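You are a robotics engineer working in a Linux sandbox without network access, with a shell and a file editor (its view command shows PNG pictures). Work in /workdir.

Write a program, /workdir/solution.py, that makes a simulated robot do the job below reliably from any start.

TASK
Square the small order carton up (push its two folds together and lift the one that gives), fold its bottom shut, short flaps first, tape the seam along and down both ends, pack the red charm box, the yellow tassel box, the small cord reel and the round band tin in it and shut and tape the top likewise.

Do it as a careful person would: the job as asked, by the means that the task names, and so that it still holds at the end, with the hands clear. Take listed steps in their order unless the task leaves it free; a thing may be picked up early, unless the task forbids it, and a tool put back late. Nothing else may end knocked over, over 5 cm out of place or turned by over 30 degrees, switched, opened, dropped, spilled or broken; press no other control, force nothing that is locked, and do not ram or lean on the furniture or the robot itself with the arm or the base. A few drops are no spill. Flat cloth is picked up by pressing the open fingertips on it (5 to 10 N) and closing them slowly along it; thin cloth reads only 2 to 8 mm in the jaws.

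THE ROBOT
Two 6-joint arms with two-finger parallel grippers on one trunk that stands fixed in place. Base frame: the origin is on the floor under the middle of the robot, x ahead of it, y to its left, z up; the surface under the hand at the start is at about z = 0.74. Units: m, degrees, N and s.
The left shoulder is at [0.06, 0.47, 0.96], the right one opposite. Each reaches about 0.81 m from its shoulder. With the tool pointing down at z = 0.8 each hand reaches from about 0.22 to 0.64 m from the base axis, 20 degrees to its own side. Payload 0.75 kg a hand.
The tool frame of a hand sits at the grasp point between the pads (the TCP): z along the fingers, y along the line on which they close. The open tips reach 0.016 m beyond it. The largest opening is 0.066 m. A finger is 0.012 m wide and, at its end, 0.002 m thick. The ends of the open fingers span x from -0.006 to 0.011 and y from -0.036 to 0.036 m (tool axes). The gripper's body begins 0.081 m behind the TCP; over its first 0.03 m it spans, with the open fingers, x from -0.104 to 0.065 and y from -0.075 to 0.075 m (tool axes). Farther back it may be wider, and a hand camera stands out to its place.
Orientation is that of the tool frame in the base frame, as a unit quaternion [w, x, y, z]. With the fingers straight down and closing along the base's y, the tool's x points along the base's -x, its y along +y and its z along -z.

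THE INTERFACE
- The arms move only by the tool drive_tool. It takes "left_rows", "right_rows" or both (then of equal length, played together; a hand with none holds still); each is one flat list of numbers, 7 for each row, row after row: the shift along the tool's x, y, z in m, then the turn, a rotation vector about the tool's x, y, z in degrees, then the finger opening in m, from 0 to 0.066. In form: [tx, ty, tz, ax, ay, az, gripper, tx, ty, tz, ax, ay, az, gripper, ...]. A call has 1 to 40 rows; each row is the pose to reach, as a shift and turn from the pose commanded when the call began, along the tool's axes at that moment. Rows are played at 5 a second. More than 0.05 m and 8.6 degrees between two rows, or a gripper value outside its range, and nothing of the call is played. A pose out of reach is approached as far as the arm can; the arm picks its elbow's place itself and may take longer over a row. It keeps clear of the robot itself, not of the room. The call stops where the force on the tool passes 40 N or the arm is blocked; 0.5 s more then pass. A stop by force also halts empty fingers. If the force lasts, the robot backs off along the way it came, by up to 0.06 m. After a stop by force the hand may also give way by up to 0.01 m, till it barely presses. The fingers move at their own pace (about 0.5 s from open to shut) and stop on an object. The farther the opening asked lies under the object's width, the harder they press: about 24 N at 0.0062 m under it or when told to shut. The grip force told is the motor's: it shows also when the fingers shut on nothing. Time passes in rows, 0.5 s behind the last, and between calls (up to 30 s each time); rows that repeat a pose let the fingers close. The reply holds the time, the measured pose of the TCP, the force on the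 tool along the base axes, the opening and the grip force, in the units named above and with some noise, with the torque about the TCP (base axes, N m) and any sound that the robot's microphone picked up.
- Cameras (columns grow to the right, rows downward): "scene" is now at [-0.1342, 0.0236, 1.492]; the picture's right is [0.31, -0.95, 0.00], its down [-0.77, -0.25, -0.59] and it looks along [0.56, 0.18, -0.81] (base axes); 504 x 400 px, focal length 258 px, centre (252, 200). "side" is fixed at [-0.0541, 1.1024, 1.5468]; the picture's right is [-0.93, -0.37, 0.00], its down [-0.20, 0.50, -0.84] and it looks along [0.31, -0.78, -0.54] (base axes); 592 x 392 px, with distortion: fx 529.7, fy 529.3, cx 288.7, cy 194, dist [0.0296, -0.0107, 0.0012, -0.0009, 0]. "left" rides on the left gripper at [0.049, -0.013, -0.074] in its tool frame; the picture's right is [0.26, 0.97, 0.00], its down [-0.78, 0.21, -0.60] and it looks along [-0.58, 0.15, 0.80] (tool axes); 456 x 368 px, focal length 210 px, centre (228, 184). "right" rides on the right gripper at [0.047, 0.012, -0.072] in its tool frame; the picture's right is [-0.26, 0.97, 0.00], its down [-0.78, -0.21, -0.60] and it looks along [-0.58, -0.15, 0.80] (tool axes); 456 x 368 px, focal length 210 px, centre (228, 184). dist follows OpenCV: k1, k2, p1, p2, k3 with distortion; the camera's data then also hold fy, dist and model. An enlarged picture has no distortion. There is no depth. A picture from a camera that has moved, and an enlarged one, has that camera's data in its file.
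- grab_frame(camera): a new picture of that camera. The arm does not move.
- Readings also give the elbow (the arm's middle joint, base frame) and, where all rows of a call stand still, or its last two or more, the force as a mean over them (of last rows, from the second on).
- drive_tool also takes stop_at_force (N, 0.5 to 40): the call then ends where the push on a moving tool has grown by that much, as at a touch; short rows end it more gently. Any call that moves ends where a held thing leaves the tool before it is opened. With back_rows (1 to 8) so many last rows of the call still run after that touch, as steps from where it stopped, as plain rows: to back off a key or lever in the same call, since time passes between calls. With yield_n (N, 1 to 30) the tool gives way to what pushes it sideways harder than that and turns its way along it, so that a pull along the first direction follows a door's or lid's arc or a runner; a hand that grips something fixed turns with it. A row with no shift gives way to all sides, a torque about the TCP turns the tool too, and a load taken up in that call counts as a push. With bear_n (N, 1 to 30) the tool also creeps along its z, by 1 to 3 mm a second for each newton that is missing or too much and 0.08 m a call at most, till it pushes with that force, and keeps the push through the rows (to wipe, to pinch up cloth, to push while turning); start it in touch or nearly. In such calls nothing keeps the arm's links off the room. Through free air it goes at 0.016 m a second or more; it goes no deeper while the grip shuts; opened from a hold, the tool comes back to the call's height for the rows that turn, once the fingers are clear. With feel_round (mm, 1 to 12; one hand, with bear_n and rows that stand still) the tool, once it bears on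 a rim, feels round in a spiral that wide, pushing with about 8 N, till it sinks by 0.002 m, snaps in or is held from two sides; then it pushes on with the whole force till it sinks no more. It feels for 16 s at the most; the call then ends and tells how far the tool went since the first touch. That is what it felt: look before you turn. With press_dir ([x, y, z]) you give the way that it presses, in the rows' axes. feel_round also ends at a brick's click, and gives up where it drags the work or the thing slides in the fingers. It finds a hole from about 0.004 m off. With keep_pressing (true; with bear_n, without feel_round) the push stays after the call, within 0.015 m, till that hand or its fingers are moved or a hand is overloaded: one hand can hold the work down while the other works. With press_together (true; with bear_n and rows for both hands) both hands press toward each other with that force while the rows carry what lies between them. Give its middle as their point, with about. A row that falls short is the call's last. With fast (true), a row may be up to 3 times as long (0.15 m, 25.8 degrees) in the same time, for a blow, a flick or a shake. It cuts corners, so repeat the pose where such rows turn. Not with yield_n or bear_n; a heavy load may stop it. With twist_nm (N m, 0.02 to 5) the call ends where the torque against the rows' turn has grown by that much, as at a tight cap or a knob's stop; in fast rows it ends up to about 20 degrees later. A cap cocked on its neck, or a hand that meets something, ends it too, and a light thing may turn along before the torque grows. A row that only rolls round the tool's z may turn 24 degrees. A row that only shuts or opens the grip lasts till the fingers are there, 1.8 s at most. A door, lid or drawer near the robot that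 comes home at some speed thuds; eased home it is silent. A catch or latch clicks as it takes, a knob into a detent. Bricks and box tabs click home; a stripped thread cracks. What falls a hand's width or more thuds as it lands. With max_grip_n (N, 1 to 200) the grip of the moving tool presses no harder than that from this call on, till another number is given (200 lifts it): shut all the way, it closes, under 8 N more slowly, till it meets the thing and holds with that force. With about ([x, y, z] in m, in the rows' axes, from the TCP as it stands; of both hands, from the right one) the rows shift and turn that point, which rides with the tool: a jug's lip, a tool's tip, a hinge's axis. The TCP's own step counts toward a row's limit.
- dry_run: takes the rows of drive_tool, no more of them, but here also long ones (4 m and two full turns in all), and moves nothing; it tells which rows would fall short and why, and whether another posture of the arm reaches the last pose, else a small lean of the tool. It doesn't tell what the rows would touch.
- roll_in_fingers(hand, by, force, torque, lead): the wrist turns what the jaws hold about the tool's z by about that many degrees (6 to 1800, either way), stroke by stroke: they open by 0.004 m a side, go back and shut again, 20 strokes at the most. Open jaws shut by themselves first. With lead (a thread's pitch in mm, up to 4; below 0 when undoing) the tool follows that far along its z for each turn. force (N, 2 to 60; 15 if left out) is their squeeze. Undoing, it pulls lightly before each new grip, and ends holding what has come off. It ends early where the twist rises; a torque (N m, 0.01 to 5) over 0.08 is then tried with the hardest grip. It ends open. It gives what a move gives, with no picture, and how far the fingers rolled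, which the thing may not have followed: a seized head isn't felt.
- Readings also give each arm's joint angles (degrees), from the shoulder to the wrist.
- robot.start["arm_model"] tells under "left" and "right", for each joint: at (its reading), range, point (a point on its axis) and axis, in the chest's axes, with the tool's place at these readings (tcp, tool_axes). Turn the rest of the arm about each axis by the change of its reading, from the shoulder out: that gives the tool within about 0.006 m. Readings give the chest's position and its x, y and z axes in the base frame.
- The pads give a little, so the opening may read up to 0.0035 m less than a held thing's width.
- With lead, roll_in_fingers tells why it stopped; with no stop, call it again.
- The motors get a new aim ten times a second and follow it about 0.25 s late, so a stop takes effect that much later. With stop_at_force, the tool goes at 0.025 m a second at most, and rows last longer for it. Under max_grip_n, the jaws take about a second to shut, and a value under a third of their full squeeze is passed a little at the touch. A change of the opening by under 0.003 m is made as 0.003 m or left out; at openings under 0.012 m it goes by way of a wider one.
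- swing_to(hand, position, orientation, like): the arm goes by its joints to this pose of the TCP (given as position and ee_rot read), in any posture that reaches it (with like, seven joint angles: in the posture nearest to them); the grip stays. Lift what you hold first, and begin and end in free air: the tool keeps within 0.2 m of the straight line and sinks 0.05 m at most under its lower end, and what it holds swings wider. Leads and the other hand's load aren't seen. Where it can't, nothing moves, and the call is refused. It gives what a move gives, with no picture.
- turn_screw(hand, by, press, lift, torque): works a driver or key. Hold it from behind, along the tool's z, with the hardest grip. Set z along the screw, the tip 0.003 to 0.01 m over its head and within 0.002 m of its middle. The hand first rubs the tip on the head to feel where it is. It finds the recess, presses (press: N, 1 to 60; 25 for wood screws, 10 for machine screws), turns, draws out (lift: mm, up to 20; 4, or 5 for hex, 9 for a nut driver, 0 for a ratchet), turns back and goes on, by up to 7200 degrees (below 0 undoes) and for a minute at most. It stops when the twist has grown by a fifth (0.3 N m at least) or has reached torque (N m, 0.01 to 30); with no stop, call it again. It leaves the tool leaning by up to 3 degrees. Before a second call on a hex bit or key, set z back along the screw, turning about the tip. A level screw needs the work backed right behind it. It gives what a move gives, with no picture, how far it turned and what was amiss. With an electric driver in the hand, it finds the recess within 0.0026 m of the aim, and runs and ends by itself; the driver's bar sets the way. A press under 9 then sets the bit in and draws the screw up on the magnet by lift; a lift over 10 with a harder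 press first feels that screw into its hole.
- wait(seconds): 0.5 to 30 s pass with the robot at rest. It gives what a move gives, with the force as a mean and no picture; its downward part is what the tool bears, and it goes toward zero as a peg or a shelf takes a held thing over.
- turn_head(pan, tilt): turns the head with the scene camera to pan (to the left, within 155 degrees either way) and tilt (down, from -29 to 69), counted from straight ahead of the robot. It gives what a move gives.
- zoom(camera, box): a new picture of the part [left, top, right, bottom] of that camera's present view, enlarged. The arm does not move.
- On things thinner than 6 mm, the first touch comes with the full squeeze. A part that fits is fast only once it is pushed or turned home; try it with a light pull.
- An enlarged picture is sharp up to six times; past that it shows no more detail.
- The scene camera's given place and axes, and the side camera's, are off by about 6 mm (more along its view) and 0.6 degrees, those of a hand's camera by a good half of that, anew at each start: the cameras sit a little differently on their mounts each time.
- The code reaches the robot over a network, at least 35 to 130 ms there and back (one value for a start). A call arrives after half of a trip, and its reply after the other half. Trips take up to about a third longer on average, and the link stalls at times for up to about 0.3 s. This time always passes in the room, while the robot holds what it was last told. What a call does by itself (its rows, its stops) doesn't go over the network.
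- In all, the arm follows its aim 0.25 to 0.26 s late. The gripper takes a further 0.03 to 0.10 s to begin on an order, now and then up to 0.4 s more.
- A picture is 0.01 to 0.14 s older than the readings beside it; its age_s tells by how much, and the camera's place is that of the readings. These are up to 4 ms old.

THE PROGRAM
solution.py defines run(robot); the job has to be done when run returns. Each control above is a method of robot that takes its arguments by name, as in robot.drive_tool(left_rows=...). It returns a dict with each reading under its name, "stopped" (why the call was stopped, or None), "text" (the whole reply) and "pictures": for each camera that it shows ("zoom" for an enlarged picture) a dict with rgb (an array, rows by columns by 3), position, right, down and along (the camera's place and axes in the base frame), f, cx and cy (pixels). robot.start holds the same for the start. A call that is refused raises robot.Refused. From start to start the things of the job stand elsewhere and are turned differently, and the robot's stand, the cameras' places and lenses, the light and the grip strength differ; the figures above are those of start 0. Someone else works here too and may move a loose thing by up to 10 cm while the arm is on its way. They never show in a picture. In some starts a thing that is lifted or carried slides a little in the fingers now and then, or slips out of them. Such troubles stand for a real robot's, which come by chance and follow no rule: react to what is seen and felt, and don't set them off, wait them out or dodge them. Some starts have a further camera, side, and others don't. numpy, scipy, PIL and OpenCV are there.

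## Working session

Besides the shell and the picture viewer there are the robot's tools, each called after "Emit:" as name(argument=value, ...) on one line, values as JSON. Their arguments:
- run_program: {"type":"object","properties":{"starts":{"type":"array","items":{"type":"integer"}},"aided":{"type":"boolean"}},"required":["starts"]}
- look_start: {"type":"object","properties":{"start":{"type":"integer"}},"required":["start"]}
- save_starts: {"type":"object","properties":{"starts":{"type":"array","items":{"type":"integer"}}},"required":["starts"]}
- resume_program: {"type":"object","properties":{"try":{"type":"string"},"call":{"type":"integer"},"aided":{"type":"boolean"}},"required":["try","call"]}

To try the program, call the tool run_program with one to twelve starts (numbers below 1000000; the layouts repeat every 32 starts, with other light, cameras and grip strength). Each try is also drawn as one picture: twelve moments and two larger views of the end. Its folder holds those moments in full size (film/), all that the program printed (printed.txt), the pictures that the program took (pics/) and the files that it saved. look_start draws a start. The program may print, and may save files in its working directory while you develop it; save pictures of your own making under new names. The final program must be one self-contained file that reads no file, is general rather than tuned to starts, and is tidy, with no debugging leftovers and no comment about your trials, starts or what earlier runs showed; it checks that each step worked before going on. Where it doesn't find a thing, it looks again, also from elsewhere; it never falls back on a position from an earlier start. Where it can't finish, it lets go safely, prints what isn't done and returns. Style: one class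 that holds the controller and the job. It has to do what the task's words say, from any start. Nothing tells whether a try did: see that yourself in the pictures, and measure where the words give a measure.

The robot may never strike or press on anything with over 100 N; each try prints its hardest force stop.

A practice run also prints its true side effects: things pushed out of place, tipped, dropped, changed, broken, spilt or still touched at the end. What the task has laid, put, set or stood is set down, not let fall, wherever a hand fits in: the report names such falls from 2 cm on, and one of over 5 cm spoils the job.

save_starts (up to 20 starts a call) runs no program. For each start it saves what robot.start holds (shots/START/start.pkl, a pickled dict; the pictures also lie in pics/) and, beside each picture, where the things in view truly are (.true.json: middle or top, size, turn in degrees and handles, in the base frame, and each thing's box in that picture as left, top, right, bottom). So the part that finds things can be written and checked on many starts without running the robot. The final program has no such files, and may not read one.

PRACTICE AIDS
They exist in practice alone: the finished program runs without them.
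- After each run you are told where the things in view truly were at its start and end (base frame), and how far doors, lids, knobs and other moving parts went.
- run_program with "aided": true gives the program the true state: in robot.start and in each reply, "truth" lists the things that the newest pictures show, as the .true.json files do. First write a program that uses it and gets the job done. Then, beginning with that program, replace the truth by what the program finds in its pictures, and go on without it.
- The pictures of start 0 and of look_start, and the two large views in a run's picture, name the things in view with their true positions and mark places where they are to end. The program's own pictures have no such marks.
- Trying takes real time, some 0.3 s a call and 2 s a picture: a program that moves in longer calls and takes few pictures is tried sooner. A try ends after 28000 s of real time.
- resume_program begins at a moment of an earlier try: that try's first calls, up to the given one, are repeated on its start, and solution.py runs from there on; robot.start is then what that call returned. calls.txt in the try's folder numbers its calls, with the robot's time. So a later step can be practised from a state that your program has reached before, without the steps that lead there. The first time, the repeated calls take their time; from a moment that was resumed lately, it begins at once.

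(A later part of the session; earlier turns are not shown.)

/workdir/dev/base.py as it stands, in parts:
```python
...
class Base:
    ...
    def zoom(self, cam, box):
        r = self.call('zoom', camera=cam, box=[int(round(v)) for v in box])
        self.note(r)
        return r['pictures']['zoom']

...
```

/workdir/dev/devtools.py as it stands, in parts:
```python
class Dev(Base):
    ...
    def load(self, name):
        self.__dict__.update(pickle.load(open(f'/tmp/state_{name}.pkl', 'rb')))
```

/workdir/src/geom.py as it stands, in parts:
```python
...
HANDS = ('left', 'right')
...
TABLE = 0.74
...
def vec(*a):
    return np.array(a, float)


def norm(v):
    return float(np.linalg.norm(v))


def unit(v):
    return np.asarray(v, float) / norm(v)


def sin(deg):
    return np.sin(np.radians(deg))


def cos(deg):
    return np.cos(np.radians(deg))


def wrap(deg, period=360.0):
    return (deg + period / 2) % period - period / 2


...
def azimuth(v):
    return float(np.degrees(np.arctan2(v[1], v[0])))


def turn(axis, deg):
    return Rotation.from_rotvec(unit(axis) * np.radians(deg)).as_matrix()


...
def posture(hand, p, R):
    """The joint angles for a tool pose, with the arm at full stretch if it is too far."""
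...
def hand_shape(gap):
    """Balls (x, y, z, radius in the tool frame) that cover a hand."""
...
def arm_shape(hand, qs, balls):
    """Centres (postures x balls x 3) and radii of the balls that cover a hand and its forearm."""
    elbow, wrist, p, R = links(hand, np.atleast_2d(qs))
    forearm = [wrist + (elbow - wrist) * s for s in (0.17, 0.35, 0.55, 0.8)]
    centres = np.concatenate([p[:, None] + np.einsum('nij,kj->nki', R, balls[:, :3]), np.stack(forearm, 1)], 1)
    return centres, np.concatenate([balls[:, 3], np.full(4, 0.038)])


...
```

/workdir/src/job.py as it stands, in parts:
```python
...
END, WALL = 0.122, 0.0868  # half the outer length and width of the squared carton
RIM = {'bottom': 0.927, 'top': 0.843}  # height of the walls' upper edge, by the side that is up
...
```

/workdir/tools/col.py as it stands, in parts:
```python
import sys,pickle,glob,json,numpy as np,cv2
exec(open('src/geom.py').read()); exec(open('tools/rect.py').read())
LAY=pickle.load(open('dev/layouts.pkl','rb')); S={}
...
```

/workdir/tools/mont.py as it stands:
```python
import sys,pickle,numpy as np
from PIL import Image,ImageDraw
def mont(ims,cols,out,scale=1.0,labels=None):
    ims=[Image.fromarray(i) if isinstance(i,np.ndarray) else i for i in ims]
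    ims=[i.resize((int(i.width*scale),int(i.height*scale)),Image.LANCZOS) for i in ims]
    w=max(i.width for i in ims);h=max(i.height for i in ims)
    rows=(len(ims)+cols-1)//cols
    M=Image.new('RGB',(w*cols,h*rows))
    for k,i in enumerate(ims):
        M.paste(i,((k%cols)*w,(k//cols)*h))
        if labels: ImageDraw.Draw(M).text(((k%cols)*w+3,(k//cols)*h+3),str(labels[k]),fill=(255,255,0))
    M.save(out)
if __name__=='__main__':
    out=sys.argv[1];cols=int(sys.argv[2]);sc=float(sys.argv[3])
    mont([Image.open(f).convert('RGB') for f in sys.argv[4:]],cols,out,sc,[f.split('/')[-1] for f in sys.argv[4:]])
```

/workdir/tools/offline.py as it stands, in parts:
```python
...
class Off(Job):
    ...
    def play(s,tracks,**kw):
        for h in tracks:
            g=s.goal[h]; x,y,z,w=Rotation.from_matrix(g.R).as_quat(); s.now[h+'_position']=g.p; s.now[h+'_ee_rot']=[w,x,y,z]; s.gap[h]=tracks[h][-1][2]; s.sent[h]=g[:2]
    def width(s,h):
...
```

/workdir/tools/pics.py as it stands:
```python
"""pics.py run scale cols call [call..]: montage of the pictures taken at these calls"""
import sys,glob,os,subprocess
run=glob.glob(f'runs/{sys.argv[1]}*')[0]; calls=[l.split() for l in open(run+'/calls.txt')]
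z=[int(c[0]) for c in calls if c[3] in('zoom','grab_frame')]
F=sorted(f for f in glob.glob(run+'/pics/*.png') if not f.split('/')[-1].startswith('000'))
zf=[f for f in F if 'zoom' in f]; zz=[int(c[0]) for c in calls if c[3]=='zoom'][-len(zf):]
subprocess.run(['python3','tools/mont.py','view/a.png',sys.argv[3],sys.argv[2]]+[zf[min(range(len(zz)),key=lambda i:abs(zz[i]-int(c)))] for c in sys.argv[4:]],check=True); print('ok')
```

View /workdir/view/a.png

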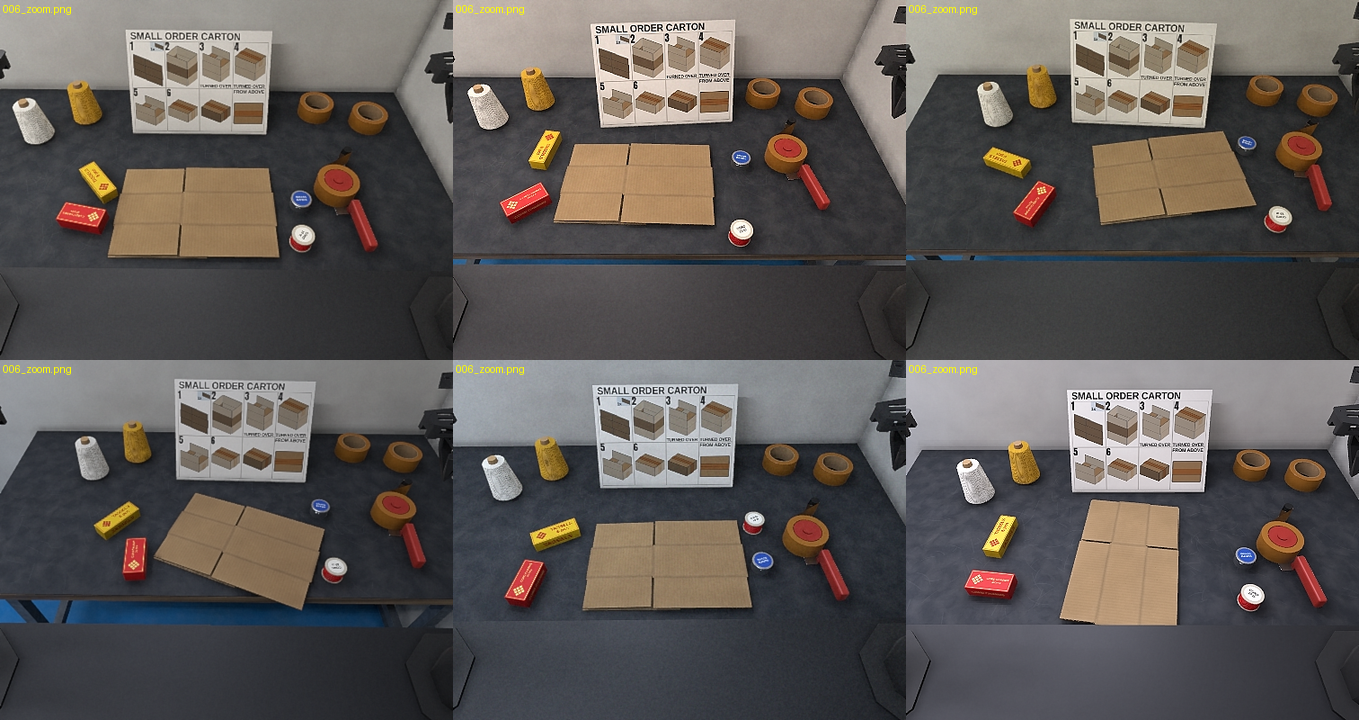

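```bash
cd /workdir && cat > src/eye.py <<'P'


# Tints as logarithms of red over green and green over blue.
TINTS = {'grey': (0, 0), 'kraft': (0.2, 0.32), 'orange': (0.45, 0.68), 'yellow': (0.2, 1.1), 'red': (1.0, 0.1), 'blue': (-0.22, -0.42)}


def colours(rgb):
    """Sorts the pixels of a picture by their tint, and the untinted ones by their brightness too."""
    light = np.log(cv2.GaussianBlur(rgb.astype(np.float32), (0, 0), 0.8) + 4)
    tint = -np.diff(light, axis=-1)
    tint -= np.median(tint[np.abs(tint).max(-1) < 0.15], 0)
    nearest = np.linalg.norm(tint[:, :, None] - np.float32(list(TINTS.values())), axis=-1).argmin(-1)
    masks = {name: nearest == k for k, name in enumerate(TINTS)}
    light = light[..., 1] - np.percentile(light[..., 1][masks['grey']], 40)
    return {**masks, 'white': masks['grey'] & (light > 0.7), 'light': light}


def project(view, points):
    d = points - view['position']
    depth = np.maximum(d @ view['along'], 0.01)
    return np.stack([view['cx'] + view['f'] * (d @ view['right']) / depth, view['cy'] + view['f'] * (d @ view['down']) / depth], -1)


def unproject(view, pixels, height):
    """The points at a given height that pixels show."""
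    offsets = (np.asarray(pixels, float) - (view['cx'], view['cy'])) / view['f']
    rays = view['along'] + offsets @ np.array([view['right'], view['down']])
    return view['position'] + rays * (height - view['position'][2]) / np.minimum(rays[..., 2:], -0.05)


def remounted(view, error):
    """A view whose camera is shifted along and turned about its own axes."""
    axes = np.array([view['right'], view['down'], view['along']])
    right, down, along = Rotation.from_rotvec(error[3:], degrees=True).as_matrix().T @ axes
    return {**view, 'position': view['position'] + error[:3] @ axes, 'right': right, 'down': down, 'along': along}


def cuboid(low, high):
    return np.array([(x, y, z) for x in (low[0], high[0]) for y in (low[1], high[1]) for z in (low[2], high[2])])


def drum(radius, low, high, centre=(0, 0)):
    return np.array([(centre[0] + radius * cos(a), centre[1] + radius * sin(a), z) for a in range(0, 360, 15) for z in (low, high)])


def placed(solids, x, y, yaw):
    R = turn(Z, yaw)
    return [solid @ R.T + (x, y, 0) for solid in solids]


def silhouette(view, solids):
    """The mask that the convex hulls of these sets of points cover in a view."""
    mask = np.zeros(view['rgb'].shape[:2], np.uint8)
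    for solid in solids:
        cv2.fillConvexPoly(mask, cv2.convexHull((16 * project(view, solid) - 8).astype(np.int32)), 1, shift=4)
    return mask


def match(view, evidence, shape, guess, spread, stiffness=0.0):
    """Finds the parameters at which a shape's silhouette covers the most evidence (1 for it, -1 against it).

    Returns them with the share of the telling pixels in and round the silhouette that contradict it."""
    guess, spread, evidence = vec(*guess), vec(*spread), evidence.astype(np.float32)

    def cost(x):
        mask = silhouette(view, shape(*guess + x * spread))
        return stiffness * x @ x - cv2.mean(evidence, mask)[0] * cv2.countNonZero(mask)

    x = np.zeros(len(guess))
    for size in (1, -0.4, 0.15):
        simplex = x + size * np.eye(len(x) + 1, len(x))
        x = minimize(cost, x, method='Nelder-Mead', options={'initial_simplex': simplex, 'xatol': 0.01, 'fatol': 5}).x
    mask = silhouette(view, shape(*guess + x * spread))
    near = cv2.dilate(mask, np.ones((15, 15))) > 0
    wrong = ((evidence * (2.0 * mask - 1) < 0) & near).sum()
    return guess + x * spread, (wrong + 1) / (((evidence > 0) & near).sum() + wrong + 1)


def blobs(mask):
    """The pixels of each connected patch of a mask, the largest first."""
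    count, labels = cv2.connectedComponents(cv2.morphologyEx(mask.astype(np.uint8), cv2.MORPH_OPEN, np.ones((3, 3))))
    return sorted((np.argwhere(labels == k)[:, ::-1] + 0.5 for k in range(1, count)), key=len, reverse=True)


def footprint(view, pixels, height):
    """Middle, yaw, length and width of the rectangle round a patch that lies at a given height."""
    middle, (length, width), yaw = cv2.minAreaRect(unproject(view, pixels, height)[:, :2].astype(np.float32))
    return vec(*middle, height), yaw + 90 * (width > length), max(length, width), min(length, width)
P
cat > tools/vt.py <<'P'
import sys,pickle,glob,json,time
exec(open('src/geom.py').read()); exec(open('src/eye.py').read())
def V(p): return {k:(np.array(v,float) if k in('position','right','down','along') else v) for k,v in p.items()}
def loadpic(f):
    p=V(json.load(open(f.replace('.png','.json')))); p['rgb']=cv2.imread(f)[...,::-1].copy(); return p
def draw(view,solids,ev=None):
    im=view['rgb'].copy()
    if ev is not None: im[ev==0]=im[ev==0]//2+np.uint8([0,0,90]); im[ev>0]=im[ev>0]//2+np.uint8([110,80,0])
    cv2.drawContours(im,cv2.findContours(silhouette(view,solids),cv2.RETR_LIST,cv2.CHAIN_APPROX_NONE)[0],-1,(0,255,0),1); return im
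def show(ims,cols=3,scale=.85):
    ims=[cv2.resize(i,ims[0].shape[1::-1]) for i in ims]; ims+=[ims[0]*0]*(-len(ims)%cols); im=np.vstack([np.hstack(ims[i:i+cols]) for i in range(0,len(ims),cols)])
    cv2.imwrite('view/a.png',cv2.resize(im,None,fx=scale,fy=scale,interpolation=cv2.INTER_AREA)[...,::-1])
P
cat > tools/cal.py <<'P'
exec(open('tools/vt.py').read())
FLAT=[cuboid((-.207,-.051,.742),(.207,.051,.751)),cuboid((-.201,-.137,.742),(.201,.137,.752))]
for s in (33,34,35,36):
    out,c,yaw,T=pickle.load(open(f'runs/066_start{s}/cal.pkl','rb')); views=[];P=[];t=time.time()
    for o in out:
        v=V(o[3]); m=colours(v['rgb']); ev=2.0*m['kraft']-1; ev[silhouette(v,[cuboid((-.1,-.7,.83),(.186,.7,.83))])>0]=0
        p,bad=match(v,ev,partial(placed,FLAT),(c[0]+.01,c[1]-.01,yaw+3),(.01,.01,3)); views.append(v); P.append(p)
    print(s,'t%.1f'%(time.time()-t),' '.join('(%.1f,%.1f,%.2f)'%(*(p[:2]-c[:2])*1000,p[2]-yaw) for p in P))
    pix=[project(v,placed([cuboid((-.2,-.137,.75),(.2,.137,.75))[::2]],*p)[0]) for v,p in zip(views,P)]
    def poses(e):
        r=[]
        for v,q in zip(views,pix):
            W=unproject(remounted(v,e),q,.75); r.append([*W.mean(0)[:2],np.radians(wrap(azimuth(W[2]+W[3]-W[0]-W[1])-yaw))*.2])
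        return np.array(r)
    sig=vec(.005,.005,.008,.6,.6,.6)
    e=least_squares(lambda x:np.r_[((poses(x*sig)-poses(x*sig).mean(0))/.0005).ravel(),x],np.zeros(6)).x*sig
    r=poses(e); print('   e',(e*vec(1000,1000,1000,1,1,1)).round(2),'res',(r.std(0)*1000).round(2),'err',((r.mean(0)-(*c[:2],0))*1000).round(1))
P
python3 tools/cal.py
```

```text
33 t0.5 (-6.9,0.7,0.06) (-9.4,-3.9,-0.23) (-1.5,3.1,0.47) (-6.9,-2.1,0.00) (-6.6,3.2,0.23) (-6.8,0.7,0.06)
   e [-2.09 -7.65  1.13 -0.06  0.16 -0.49] res [0.35 0.13 0.66] err [ 0.8 -0.6  2.3]
34 t0.5 (5.5,9.0,0.81) (-2.1,7.0,0.71) (12.7,7.1,1.15) (6.2,7.5,1.27) (4.7,10.6,0.86) (5.1,9.1,0.94)
   e [ 8.29 -1.99  1.74 -0.21  0.03 -0.29] res [0.18 0.19 0.6 ] err [ 2.8 -0.1  4.6]
35 t0.5 (-10.3,8.9,0.77) (-11.4,4.7,0.80) (-7.1,13.7,0.96) (-9.8,11.5,0.88) (-9.9,5.6,0.83) (-10.8,8.9,0.68)
   e [ 4.71 -9.03  1.    0.02  0.31  0.46] res [0.19 0.17 0.46] err [ 1.4 -0.6  0.9]
36 t0.5 (8.0,1.7,1.72) (6.6,2.0,1.35) (7.1,-0.7,1.90) (10.9,1.3,1.74) (6.3,1.2,1.63) (8.1,1.7,1.73)
   e [ 1.67 -4.56  6.44 -0.78 -0.08 -0.05] res [0.31 0.33 0.14] err [0.1 0.1 5.8]
```

```bash
cd /workdir && cat >> src/eye.py <<'P'


def carton(stance, skew, near=0.0, far=0.0, short=0.0):
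    """The walls and flaps of the carton about its middle, x along it; the angles are those of the upper flaps."""
    side = 0.172 * vec(-cos(skew), sin(skew), 0)
    corners = [END * X - side / 2, -END * X - side / 2, -END * X + side / 2, END * X + side / 2]
    faces = []
    for a, b, angle, length in zip(corners, corners[1:] + corners[:1], (far, short, near, short), (0.086, 0.078) * 2):
        along, rim = unit(b - a), 0.051 * Z
        faces.append([a - rim, b - rim, b + rim, a + rim])
        flaps = [(rim, Z * cos(angle) + np.cross(along, Z) * sin(angle))] + [(-rim, -Z)] * (stance != 'top')
        faces += [[p + level + s * length * way for p in (a + 0.005 * along, b - 0.005 * along) for s in (0, 1)] for level, way in flaps]
    if stance in RIM:
        return np.array(faces) + (RIM[stance] - 0.051) * Z
    return np.array(faces)[..., [0, 2, 1]] + (TABLE + 0.002 + side[1] / 2) * Z
P
python3 - <<'P'
s=open('/workdir/tools/cal.py').read()
s=s.replace("FLAT=[cuboid((-.207,-.051,.742),(.207,.051,.751)),cuboid((-.201,-.137,.742),(.201,.137,.752))]","END=.122; RIM={'bottom':.927,'top':.843}; FLAT=carton('flat',float(sys.argv[1])); ims=[]")
s=s.replace("    pix=","    ims.append(draw(v,placed(FLAT,*p),ev)); pix=")+"show(ims[::3],2,1.3)\n"
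open('/workdir/tools/cal.py','w').write(s)
P
python3 tools/cal.py 3
```

```text
33 t0.8 (-7.2,2.5,-0.57) (-9.4,-3.1,-0.45) (-2.1,5.6,-0.79) (-6.8,-0.6,-0.62) (-7.4,4.9,-0.48) (-7.4,2.5,-0.69)
   e [-1.65 -2.59  1.15  0.33  0.1  -0.48] res [0.12 0.09 0.17] err [ 1.9  1.7 -0.2]
34 t0.8 (3.8,10.5,-0.15) (-3.5,8.1,-0.40) (11.4,10.5,-0.38) (4.9,8.4,-0.49) (2.7,11.6,-0.11) (3.6,10.1,-0.38)
   e [-0.7  -0.89  1.68 -0.05  0.53 -0.29] res [0.1  0.28 0.33] err [3.4 1.7 0.1]
35 t0.8 (-10.7,9.9,0.54) (-11.2,6.1,0.51) (-6.6,15.1,0.50) (-9.9,12.6,0.37) (-10.2,6.5,0.65) (-10.5,10.0,0.57)
   e [ 1.79 -6.76  1.04  0.15  0.5   0.48] res [0.07 0.13 0.19] err [ 1.4  0.1 -0.3]
36 t0.7 (12.1,1.5,0.25) (10.9,2.9,-0.10) (11.4,2.2,0.57) (15.1,1.5,0.18) (9.9,2.1,0.30) (11.9,1.9,0.21)
   e [-4.43 -5.23  6.85 -0.72  0.24 -0.13] res [0.32 0.37 0.15] err [5.8 1.6 1. ]
```

View /workdir/view/a.png

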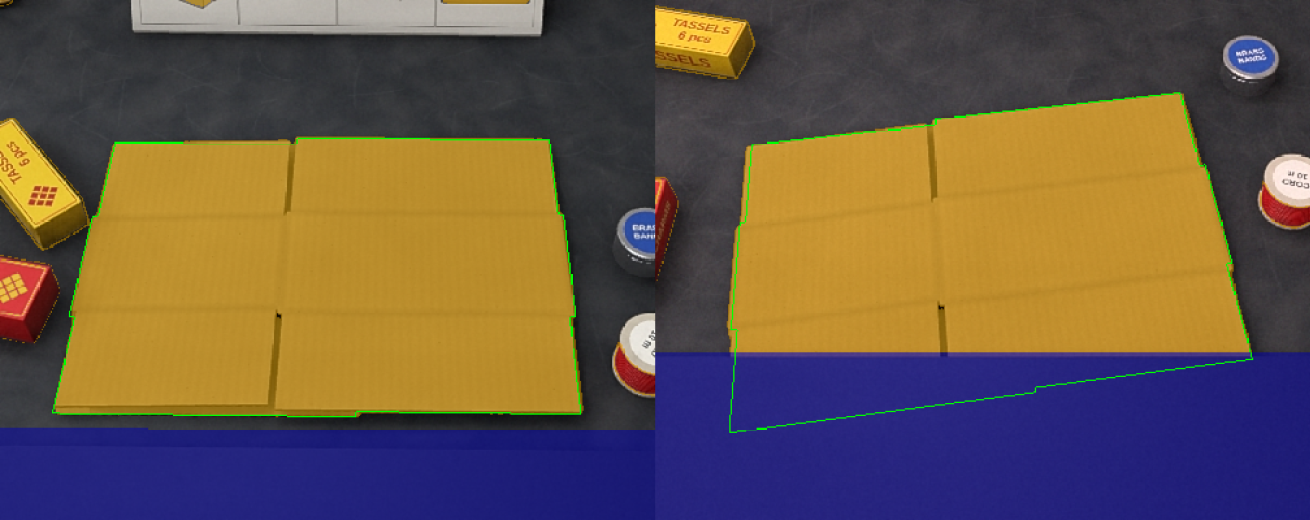

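```bash
cd /workdir && cat > tools/cal.py <<'P'
exec(open('tools/vt.py').read())
END=.122; RIM={'bottom':.927,'top':.843}; FLAT=carton('flat',float(sys.argv[1])); 
corners=vec((-.2,-.13,.75),(.2,-.13,.75),(.2,.13,.75),(-.2,.13,.75))
for s in (33,34,35,36):
    out,c,yaw,T=pickle.load(open(f'runs/066_start{s}/cal.pkl','rb')); views=[];pix=[];t=time.time()
    for o in out[:5]:
        v=V(o[3]); m=colours(v['rgb']); ev=2.0*m['kraft']-1; ev[silhouette(v,[cuboid((-.1,-.7,.83),(.186,.7,.83))])>0]=0
        p,bad=match(v,ev,lambda x,y,a,k:placed(FLAT*(k,k,1),x,y,a),(c[0]+.01,c[1]-.01,yaw+3,1),(.01,.01,3,.02)); views.append(v)
        pix.append(project(v,placed([corners*(p[3],p[3],1)],*p[:3])[0]))
    sig=vec(.005,.005,.008,.6,.6,.6)
    def res(x):
        r=[]
        for v,q in zip(views,pix):
            W=unproject(remounted(v,x[:6]*sig),q,.75); r.append((W-placed([corners],*x[6:])[0])[:,:2])
        return np.r_[np.ravel(r)/.001,x[:6]]
    x=least_squares(res,[0]*6+[*p[:3]]).x
    print(s,'t%.1f'%(time.time()-t),'k%.3f bad%.3f'%(p[3],bad),'e',(x[:6]*sig*vec(1000,1000,1000,1,1,1)).round(2),'res %.2f'%res(x)[:-6].std(),'err',((x[6:8]-c[:2])*1000).round(1),round(x[8]-yaw,2))
    v=remounted(views[0],x[:6]*sig); m=colours(v['rgb']); t=T['round band tin']; b=blobs(m['blue']); b=min(b,key=lambda b:norm(b.mean(0)-project(v,vec(*t['centre'])))); print('    tin',((footprint(v,b,.77)[0]-t['centre'])*1000).round(1)[:2])
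P
python3 tools/cal.py 4
```

```text
33 t0.8 k0.999 bad0.010 e [ 0.71 -3.12  2.93  0.13  0.02 -0.47] res 0.63 err [-2.   0.4] -0.4
    tin [-1.2  3. ]
34 t0.7 k1.010 bad0.012 e [ 5.97  1.31  3.74 -0.2   0.23 -0.3 ] res 0.68 err [-1.9  0.1] -0.28
    tin [-0.3  4.2]
35 t0.7 k0.993 bad0.010 e [ 2.78 -7.4   2.59  0.04  0.43  0.44] res 0.28 err [-1.4  0.2] -0.38
    tin [-0.6  0.8]
36 t0.7 k1.007 bad0.006 e [-0.33 -0.21  4.47 -0.43  0.13  0.04] res 0.63 err [2.2 0.8] -0.19
    tin [0.7 3.3]
```

```bash
cd /workdir && python3 - <<'P'
s=open('src/eye.py').read()
s=s.replace("0.172 * vec(-cos(skew), sin(skew), 0)","0.173 * vec(-cos(skew), sin(skew), 0)")
s+='''

def discs(view, centres, radii):
    """The mask that balls cover in a view."""
    mask = np.zeros(view['rgb'].shape[:2], np.uint8)
    for pixel, radius, depth in zip(project(view, centres), radii, (centres - view['position']) @ view['along']):
        if depth > radius:
            cv2.circle(mask, [int(c) for c in pixel], int(view['f'] * radius / depth), 1, -1)
    return mask
'''
open('src/eye.py','w').write(s)
P
cat > tools/ct.py <<'P'
exec(open('tools/vt.py').read())
END=.122; RIM={'bottom':.927,'top':.843}; HANDS=('left','right'); ims=[]
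FL={3:(0,0,0),4:(0,0,0),5:(0,0,92),6:(53,0,92),7:(53,0,92),8:(53,53,92),9:(90,90,92),13:(0,0,0),14:(-44,0,0),19:(-44,0,92),20:(53,0,92),21:(53,0,92),22:(53,53,92),23:(90,90,92)}
for run in sys.argv[1:]:
    run=glob.glob(f'runs/{run}*')[0]; calls=[l.split() for l in open(run+'/calls.txt')]
    zf=sorted(glob.glob(run+'/pics/*zoom.png')); zz=[int(c[0]) for c in calls if c[3]=='zoom'][-len(zf):]
    for i in sorted(FL):
        try: d=pickle.load(open(f'{run}/st{i}.pkl','rb'))
        except OSError: continue
        k=[j for j,z in enumerate(zz) if z<=d['calls']]
        if not k: continue
        v=loadpic(zf[k[-1]]); m=colours(v['rgb']); t=time.time()
        hid=silhouette(v,[cuboid((-.1,-.7,.83),(.186,.7,.83))])
        for h in HANDS:
            c,r=arm_shape(h,posture(h,*d['goal'][h][:2]),hand_shape(d['gap'][h])); hid|=discs(v,c[0],r+.015)
        ev=m['kraft']-1.0*((m['grey']|m['blue'])&(hid==0)); c=d['centre']; f=FL[i]
        p,bad=match(v,ev,lambda x,y,a,s,n,fa:placed(carton(d['stance'],s,n,fa,f[2]),x,y,a),(c[0]+.015,c[1]-.015,d['yaw']+5,90,f[0],f[1]),(.01,.01,3,3,4,4),15)
        print(run[5:8],i,d['stance'],'t%.1f'%(time.time()-t),((p[:2]-c[:2])*1000).round(1),'yaw%.1f'%(p[2]-d['yaw']),p[3:].round(),'bad%.3f'%bad)
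        ims.append(draw(v,placed(carton(d['stance'],*p[3:],f[2]),*p[:3]),ev))
show(ims[:12],4,.66)
P
python3 tools/ct.py 055 059 060 061_start3
```

```text
055 3 lying t0.3 [ 18.2 -14.8] yaw-0.3 [85. -1. -5.] bad0.046
055 4 bottom t0.2 [17.  1.] yaw-0.7 [ 92.   9. -19.] bad0.054
055 5 bottom t0.3 [15.5  7.6] yaw0.2 [88. -0. -5.] bad0.037
055 6 bottom t0.3 [16.1  1.6] yaw0.0 [93. 49. -2.] bad0.041
055 7 bottom t0.2 [13.   4.9] yaw-0.3 [91. 54. -2.] bad0.038
055 8 bottom t0.2 [15.8  4.5] yaw-0.1 [90. 54. 52.] bad0.043
055 9 bottom t0.2 [14.4  3.8] yaw-0.4 [90. 90. 90.] bad0.024
059 13 top t0.2 [9.8 2.4] yaw0.5 [90. 23. -2.] bad0.023
059 14 top t0.2 [11.1  2.3] yaw-0.0 [ 89. -45.  -2.] bad0.124
059 19 top t0.2 [10.2  4.3] yaw0.1 [ 90. -45.  -1.] bad0.094
059 20 top t0.2 [12.3 11.1] yaw0.5 [96. 50. -2.] bad0.109
059 21 top t0.2 [ 32.3 -17.4] yaw-6.9 [ 91.  55. -16.] bad0.147
059 22 top t0.2 [26.5  2.6] yaw3.5 [87. 50. 53.] bad0.206
059 23 top t0.2 [13.9 -2. ] yaw0.5 [87. 92. 93.] bad0.106
060 19 top t0.2 [11.   3.4] yaw0.1 [ 90. -45.  -1.] bad0.053
060 20 top t0.2 [11.2  3.1] yaw0.5 [90. 53. -1.] bad0.014
060 21 top t0.2 [12.7  0.8] yaw-0.6 [88. 55. -1.] bad0.020
060 22 top t0.2 [15.9  3.5] yaw0.6 [90. 55. 53.] bad0.045
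060 23 top t0.1 [12.9  1.5] yaw0.7 [89. 90. 90.] bad0.021
061 3 lying t0.3 [ 15.4 -10.2] yaw-0.7 [82.  8. -3.] bad0.042
061 4 bottom t0.3 [10.2 19.7] yaw0.7 [85.  0. -2.] bad0.032
061 5 bottom t0.2 [11.1 10.9] yaw2.3 [91. -3. -4.] bad0.036
061 6 bottom t0.3 [7.1 5.2] yaw3.4 [ 96.  54. -12.] bad0.069
061 7 bottom t0.2 [13.2 10.6] yaw-1.3 [92. 55. -1.] bad0.067
061 8 bottom t0.2 [12.5 12.8] yaw-0.4 [90. 57. 53.] bad0.065
061 9 bottom t0.3 [12.8 12. ] yaw-0.4 [91. 89. 90.] bad0.029
061 13 top t0.2 [90.4 26.5] yaw-0.9 [ 88.  -3. -23.] bad0.074
```

View /workdir/view/a.png

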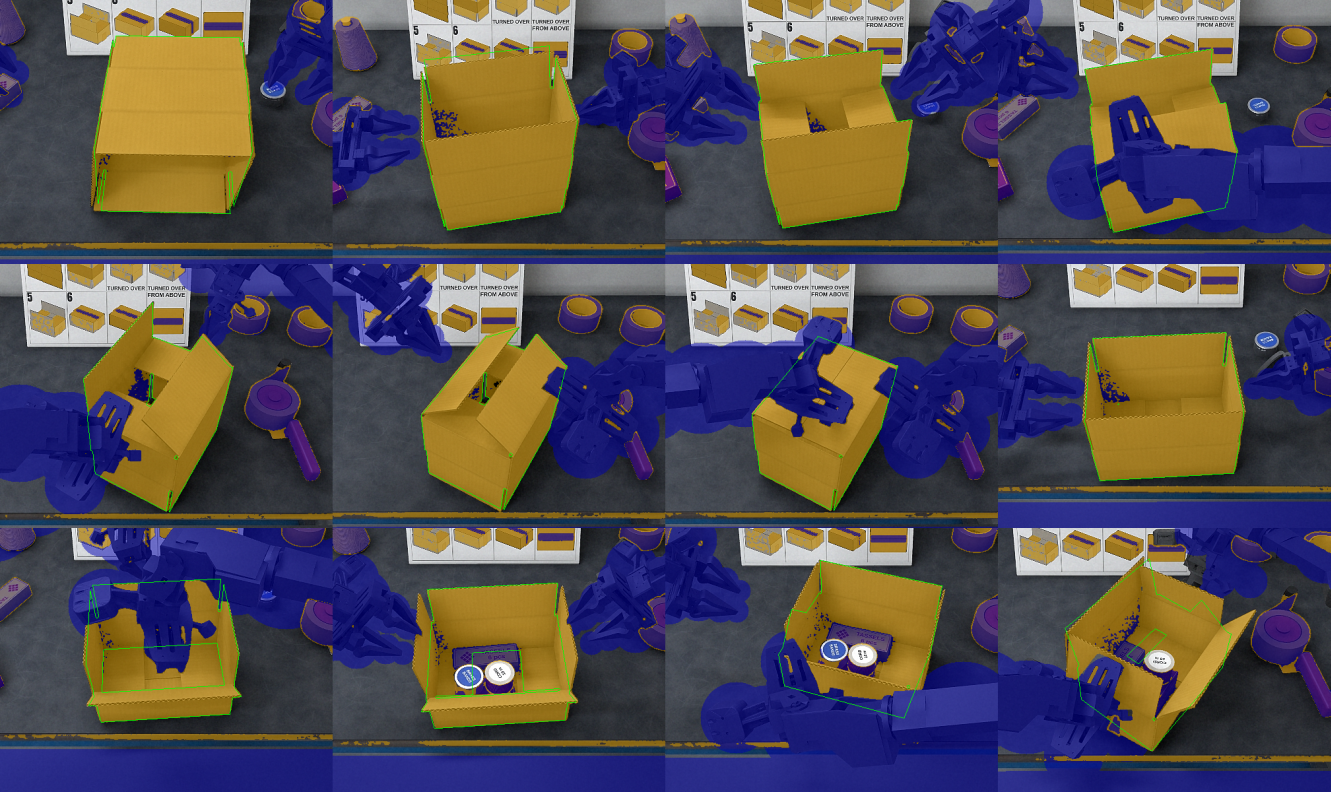

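```bash
cd /workdir && sed -n '119,126p' runs/063_start3/calls.txt | cut -c1-60; python3 tools/pics.py 063 1.3 2 121 128 131 139
```

```text
119 241.8 s drive_tool
120 246.7 s drive_tool
121 246.8 s zoom
122 248.3 s drive_tool
123 249.2 s drive_tool
124 253.6 s drive_tool
125 253.7 s zoom
126 254.5 s drive_tool
ok
```

View /workdir/view/a.png

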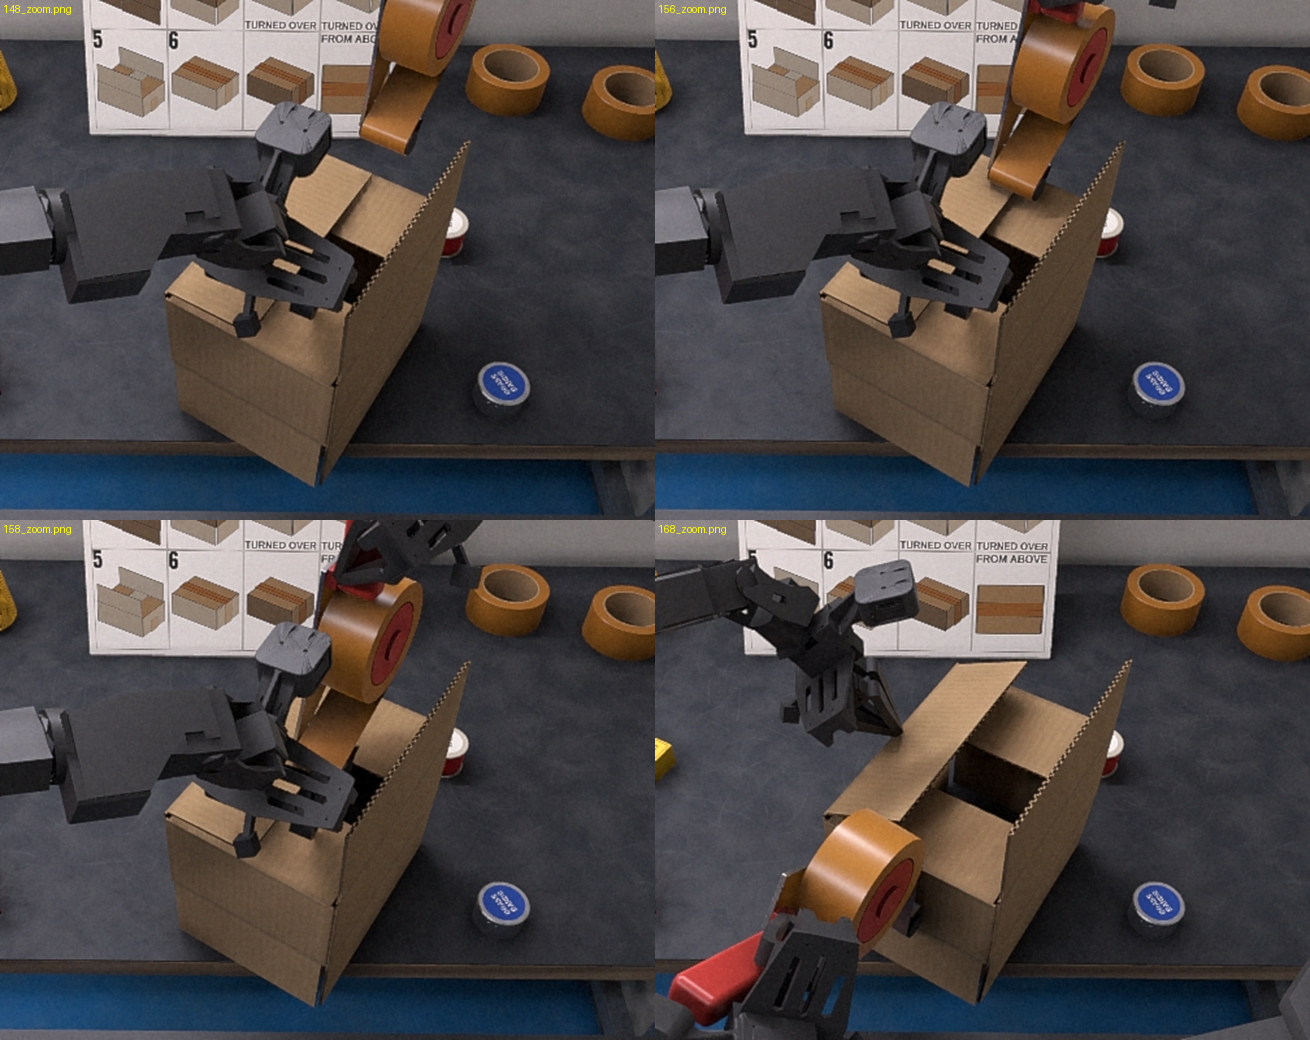

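```bash
cd /workdir && python3 tools/mont.py view/a.png 3 0.95 runs/043_start33/pics/{020_left,026_right,032_right}.png runs/043_start38/pics/0{2[3-5]_left,2[7-9]_right}.png shots/5/pics/*left.png 2>&1 | tail -1; ls shots/5/pics | head -3
```

```text
FileNotFoundError: [Errno 2] No such file or directory: 'runs/043_start38/pics/02[3-5]_left.png'
000_left.json
000_left.png
000_left.true.json
```

View /workdir/view/a.png

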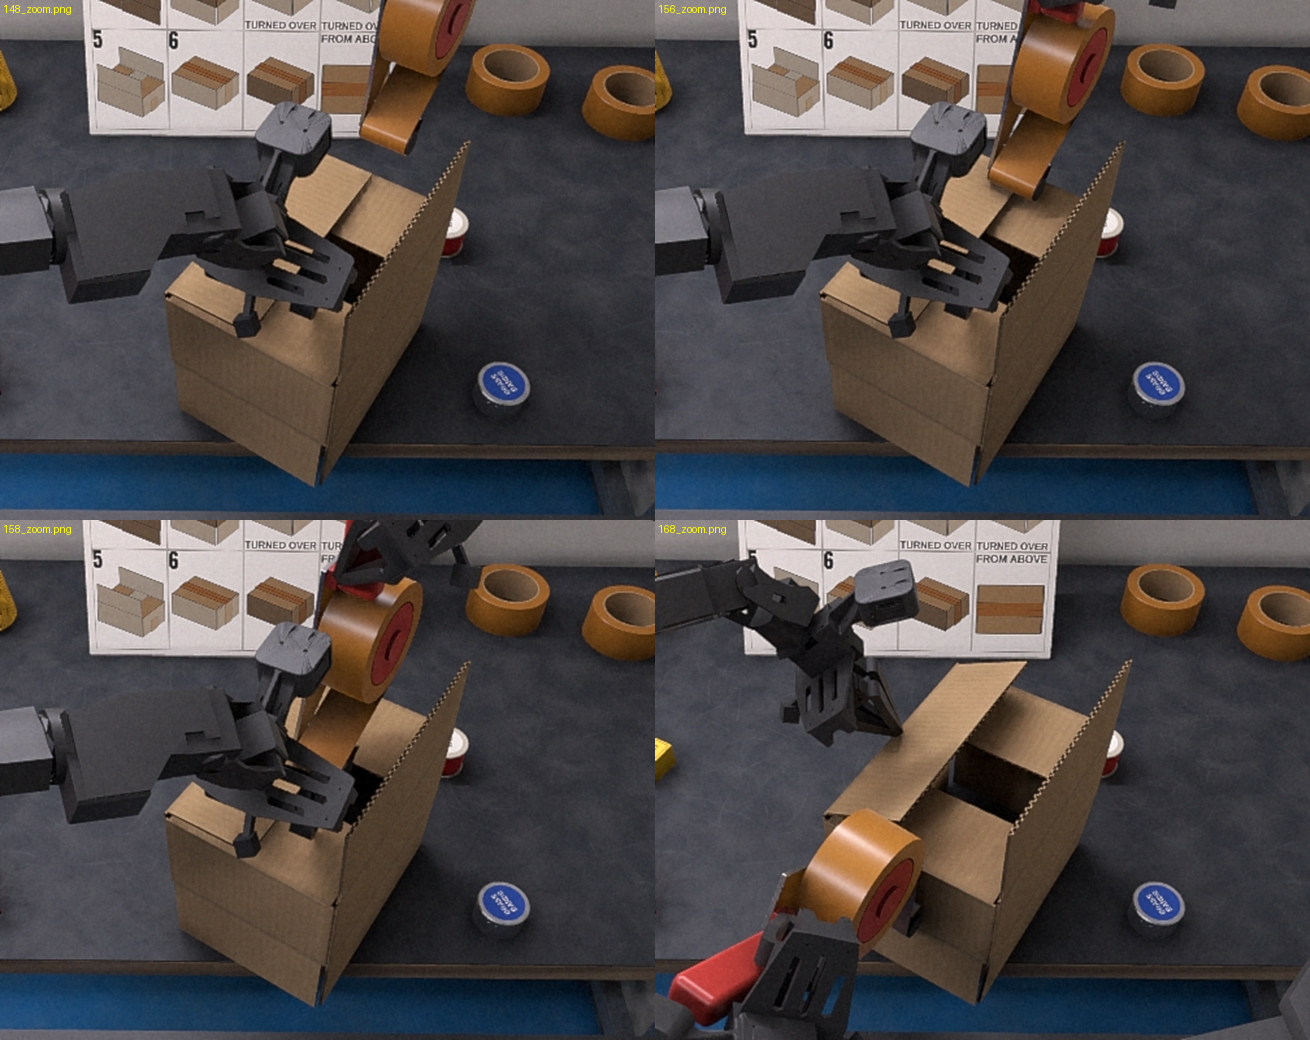

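```bash
cd /workdir && python3 tools/mont.py view/a.png 3 0.95 runs/043_start33/pics/{020_left,026_right,032_right}.png shots/5/pics/000_left.png shots/5/pics/000_right.png shots/9/pics/000_right.png && echo ok
```

```text
ok
```

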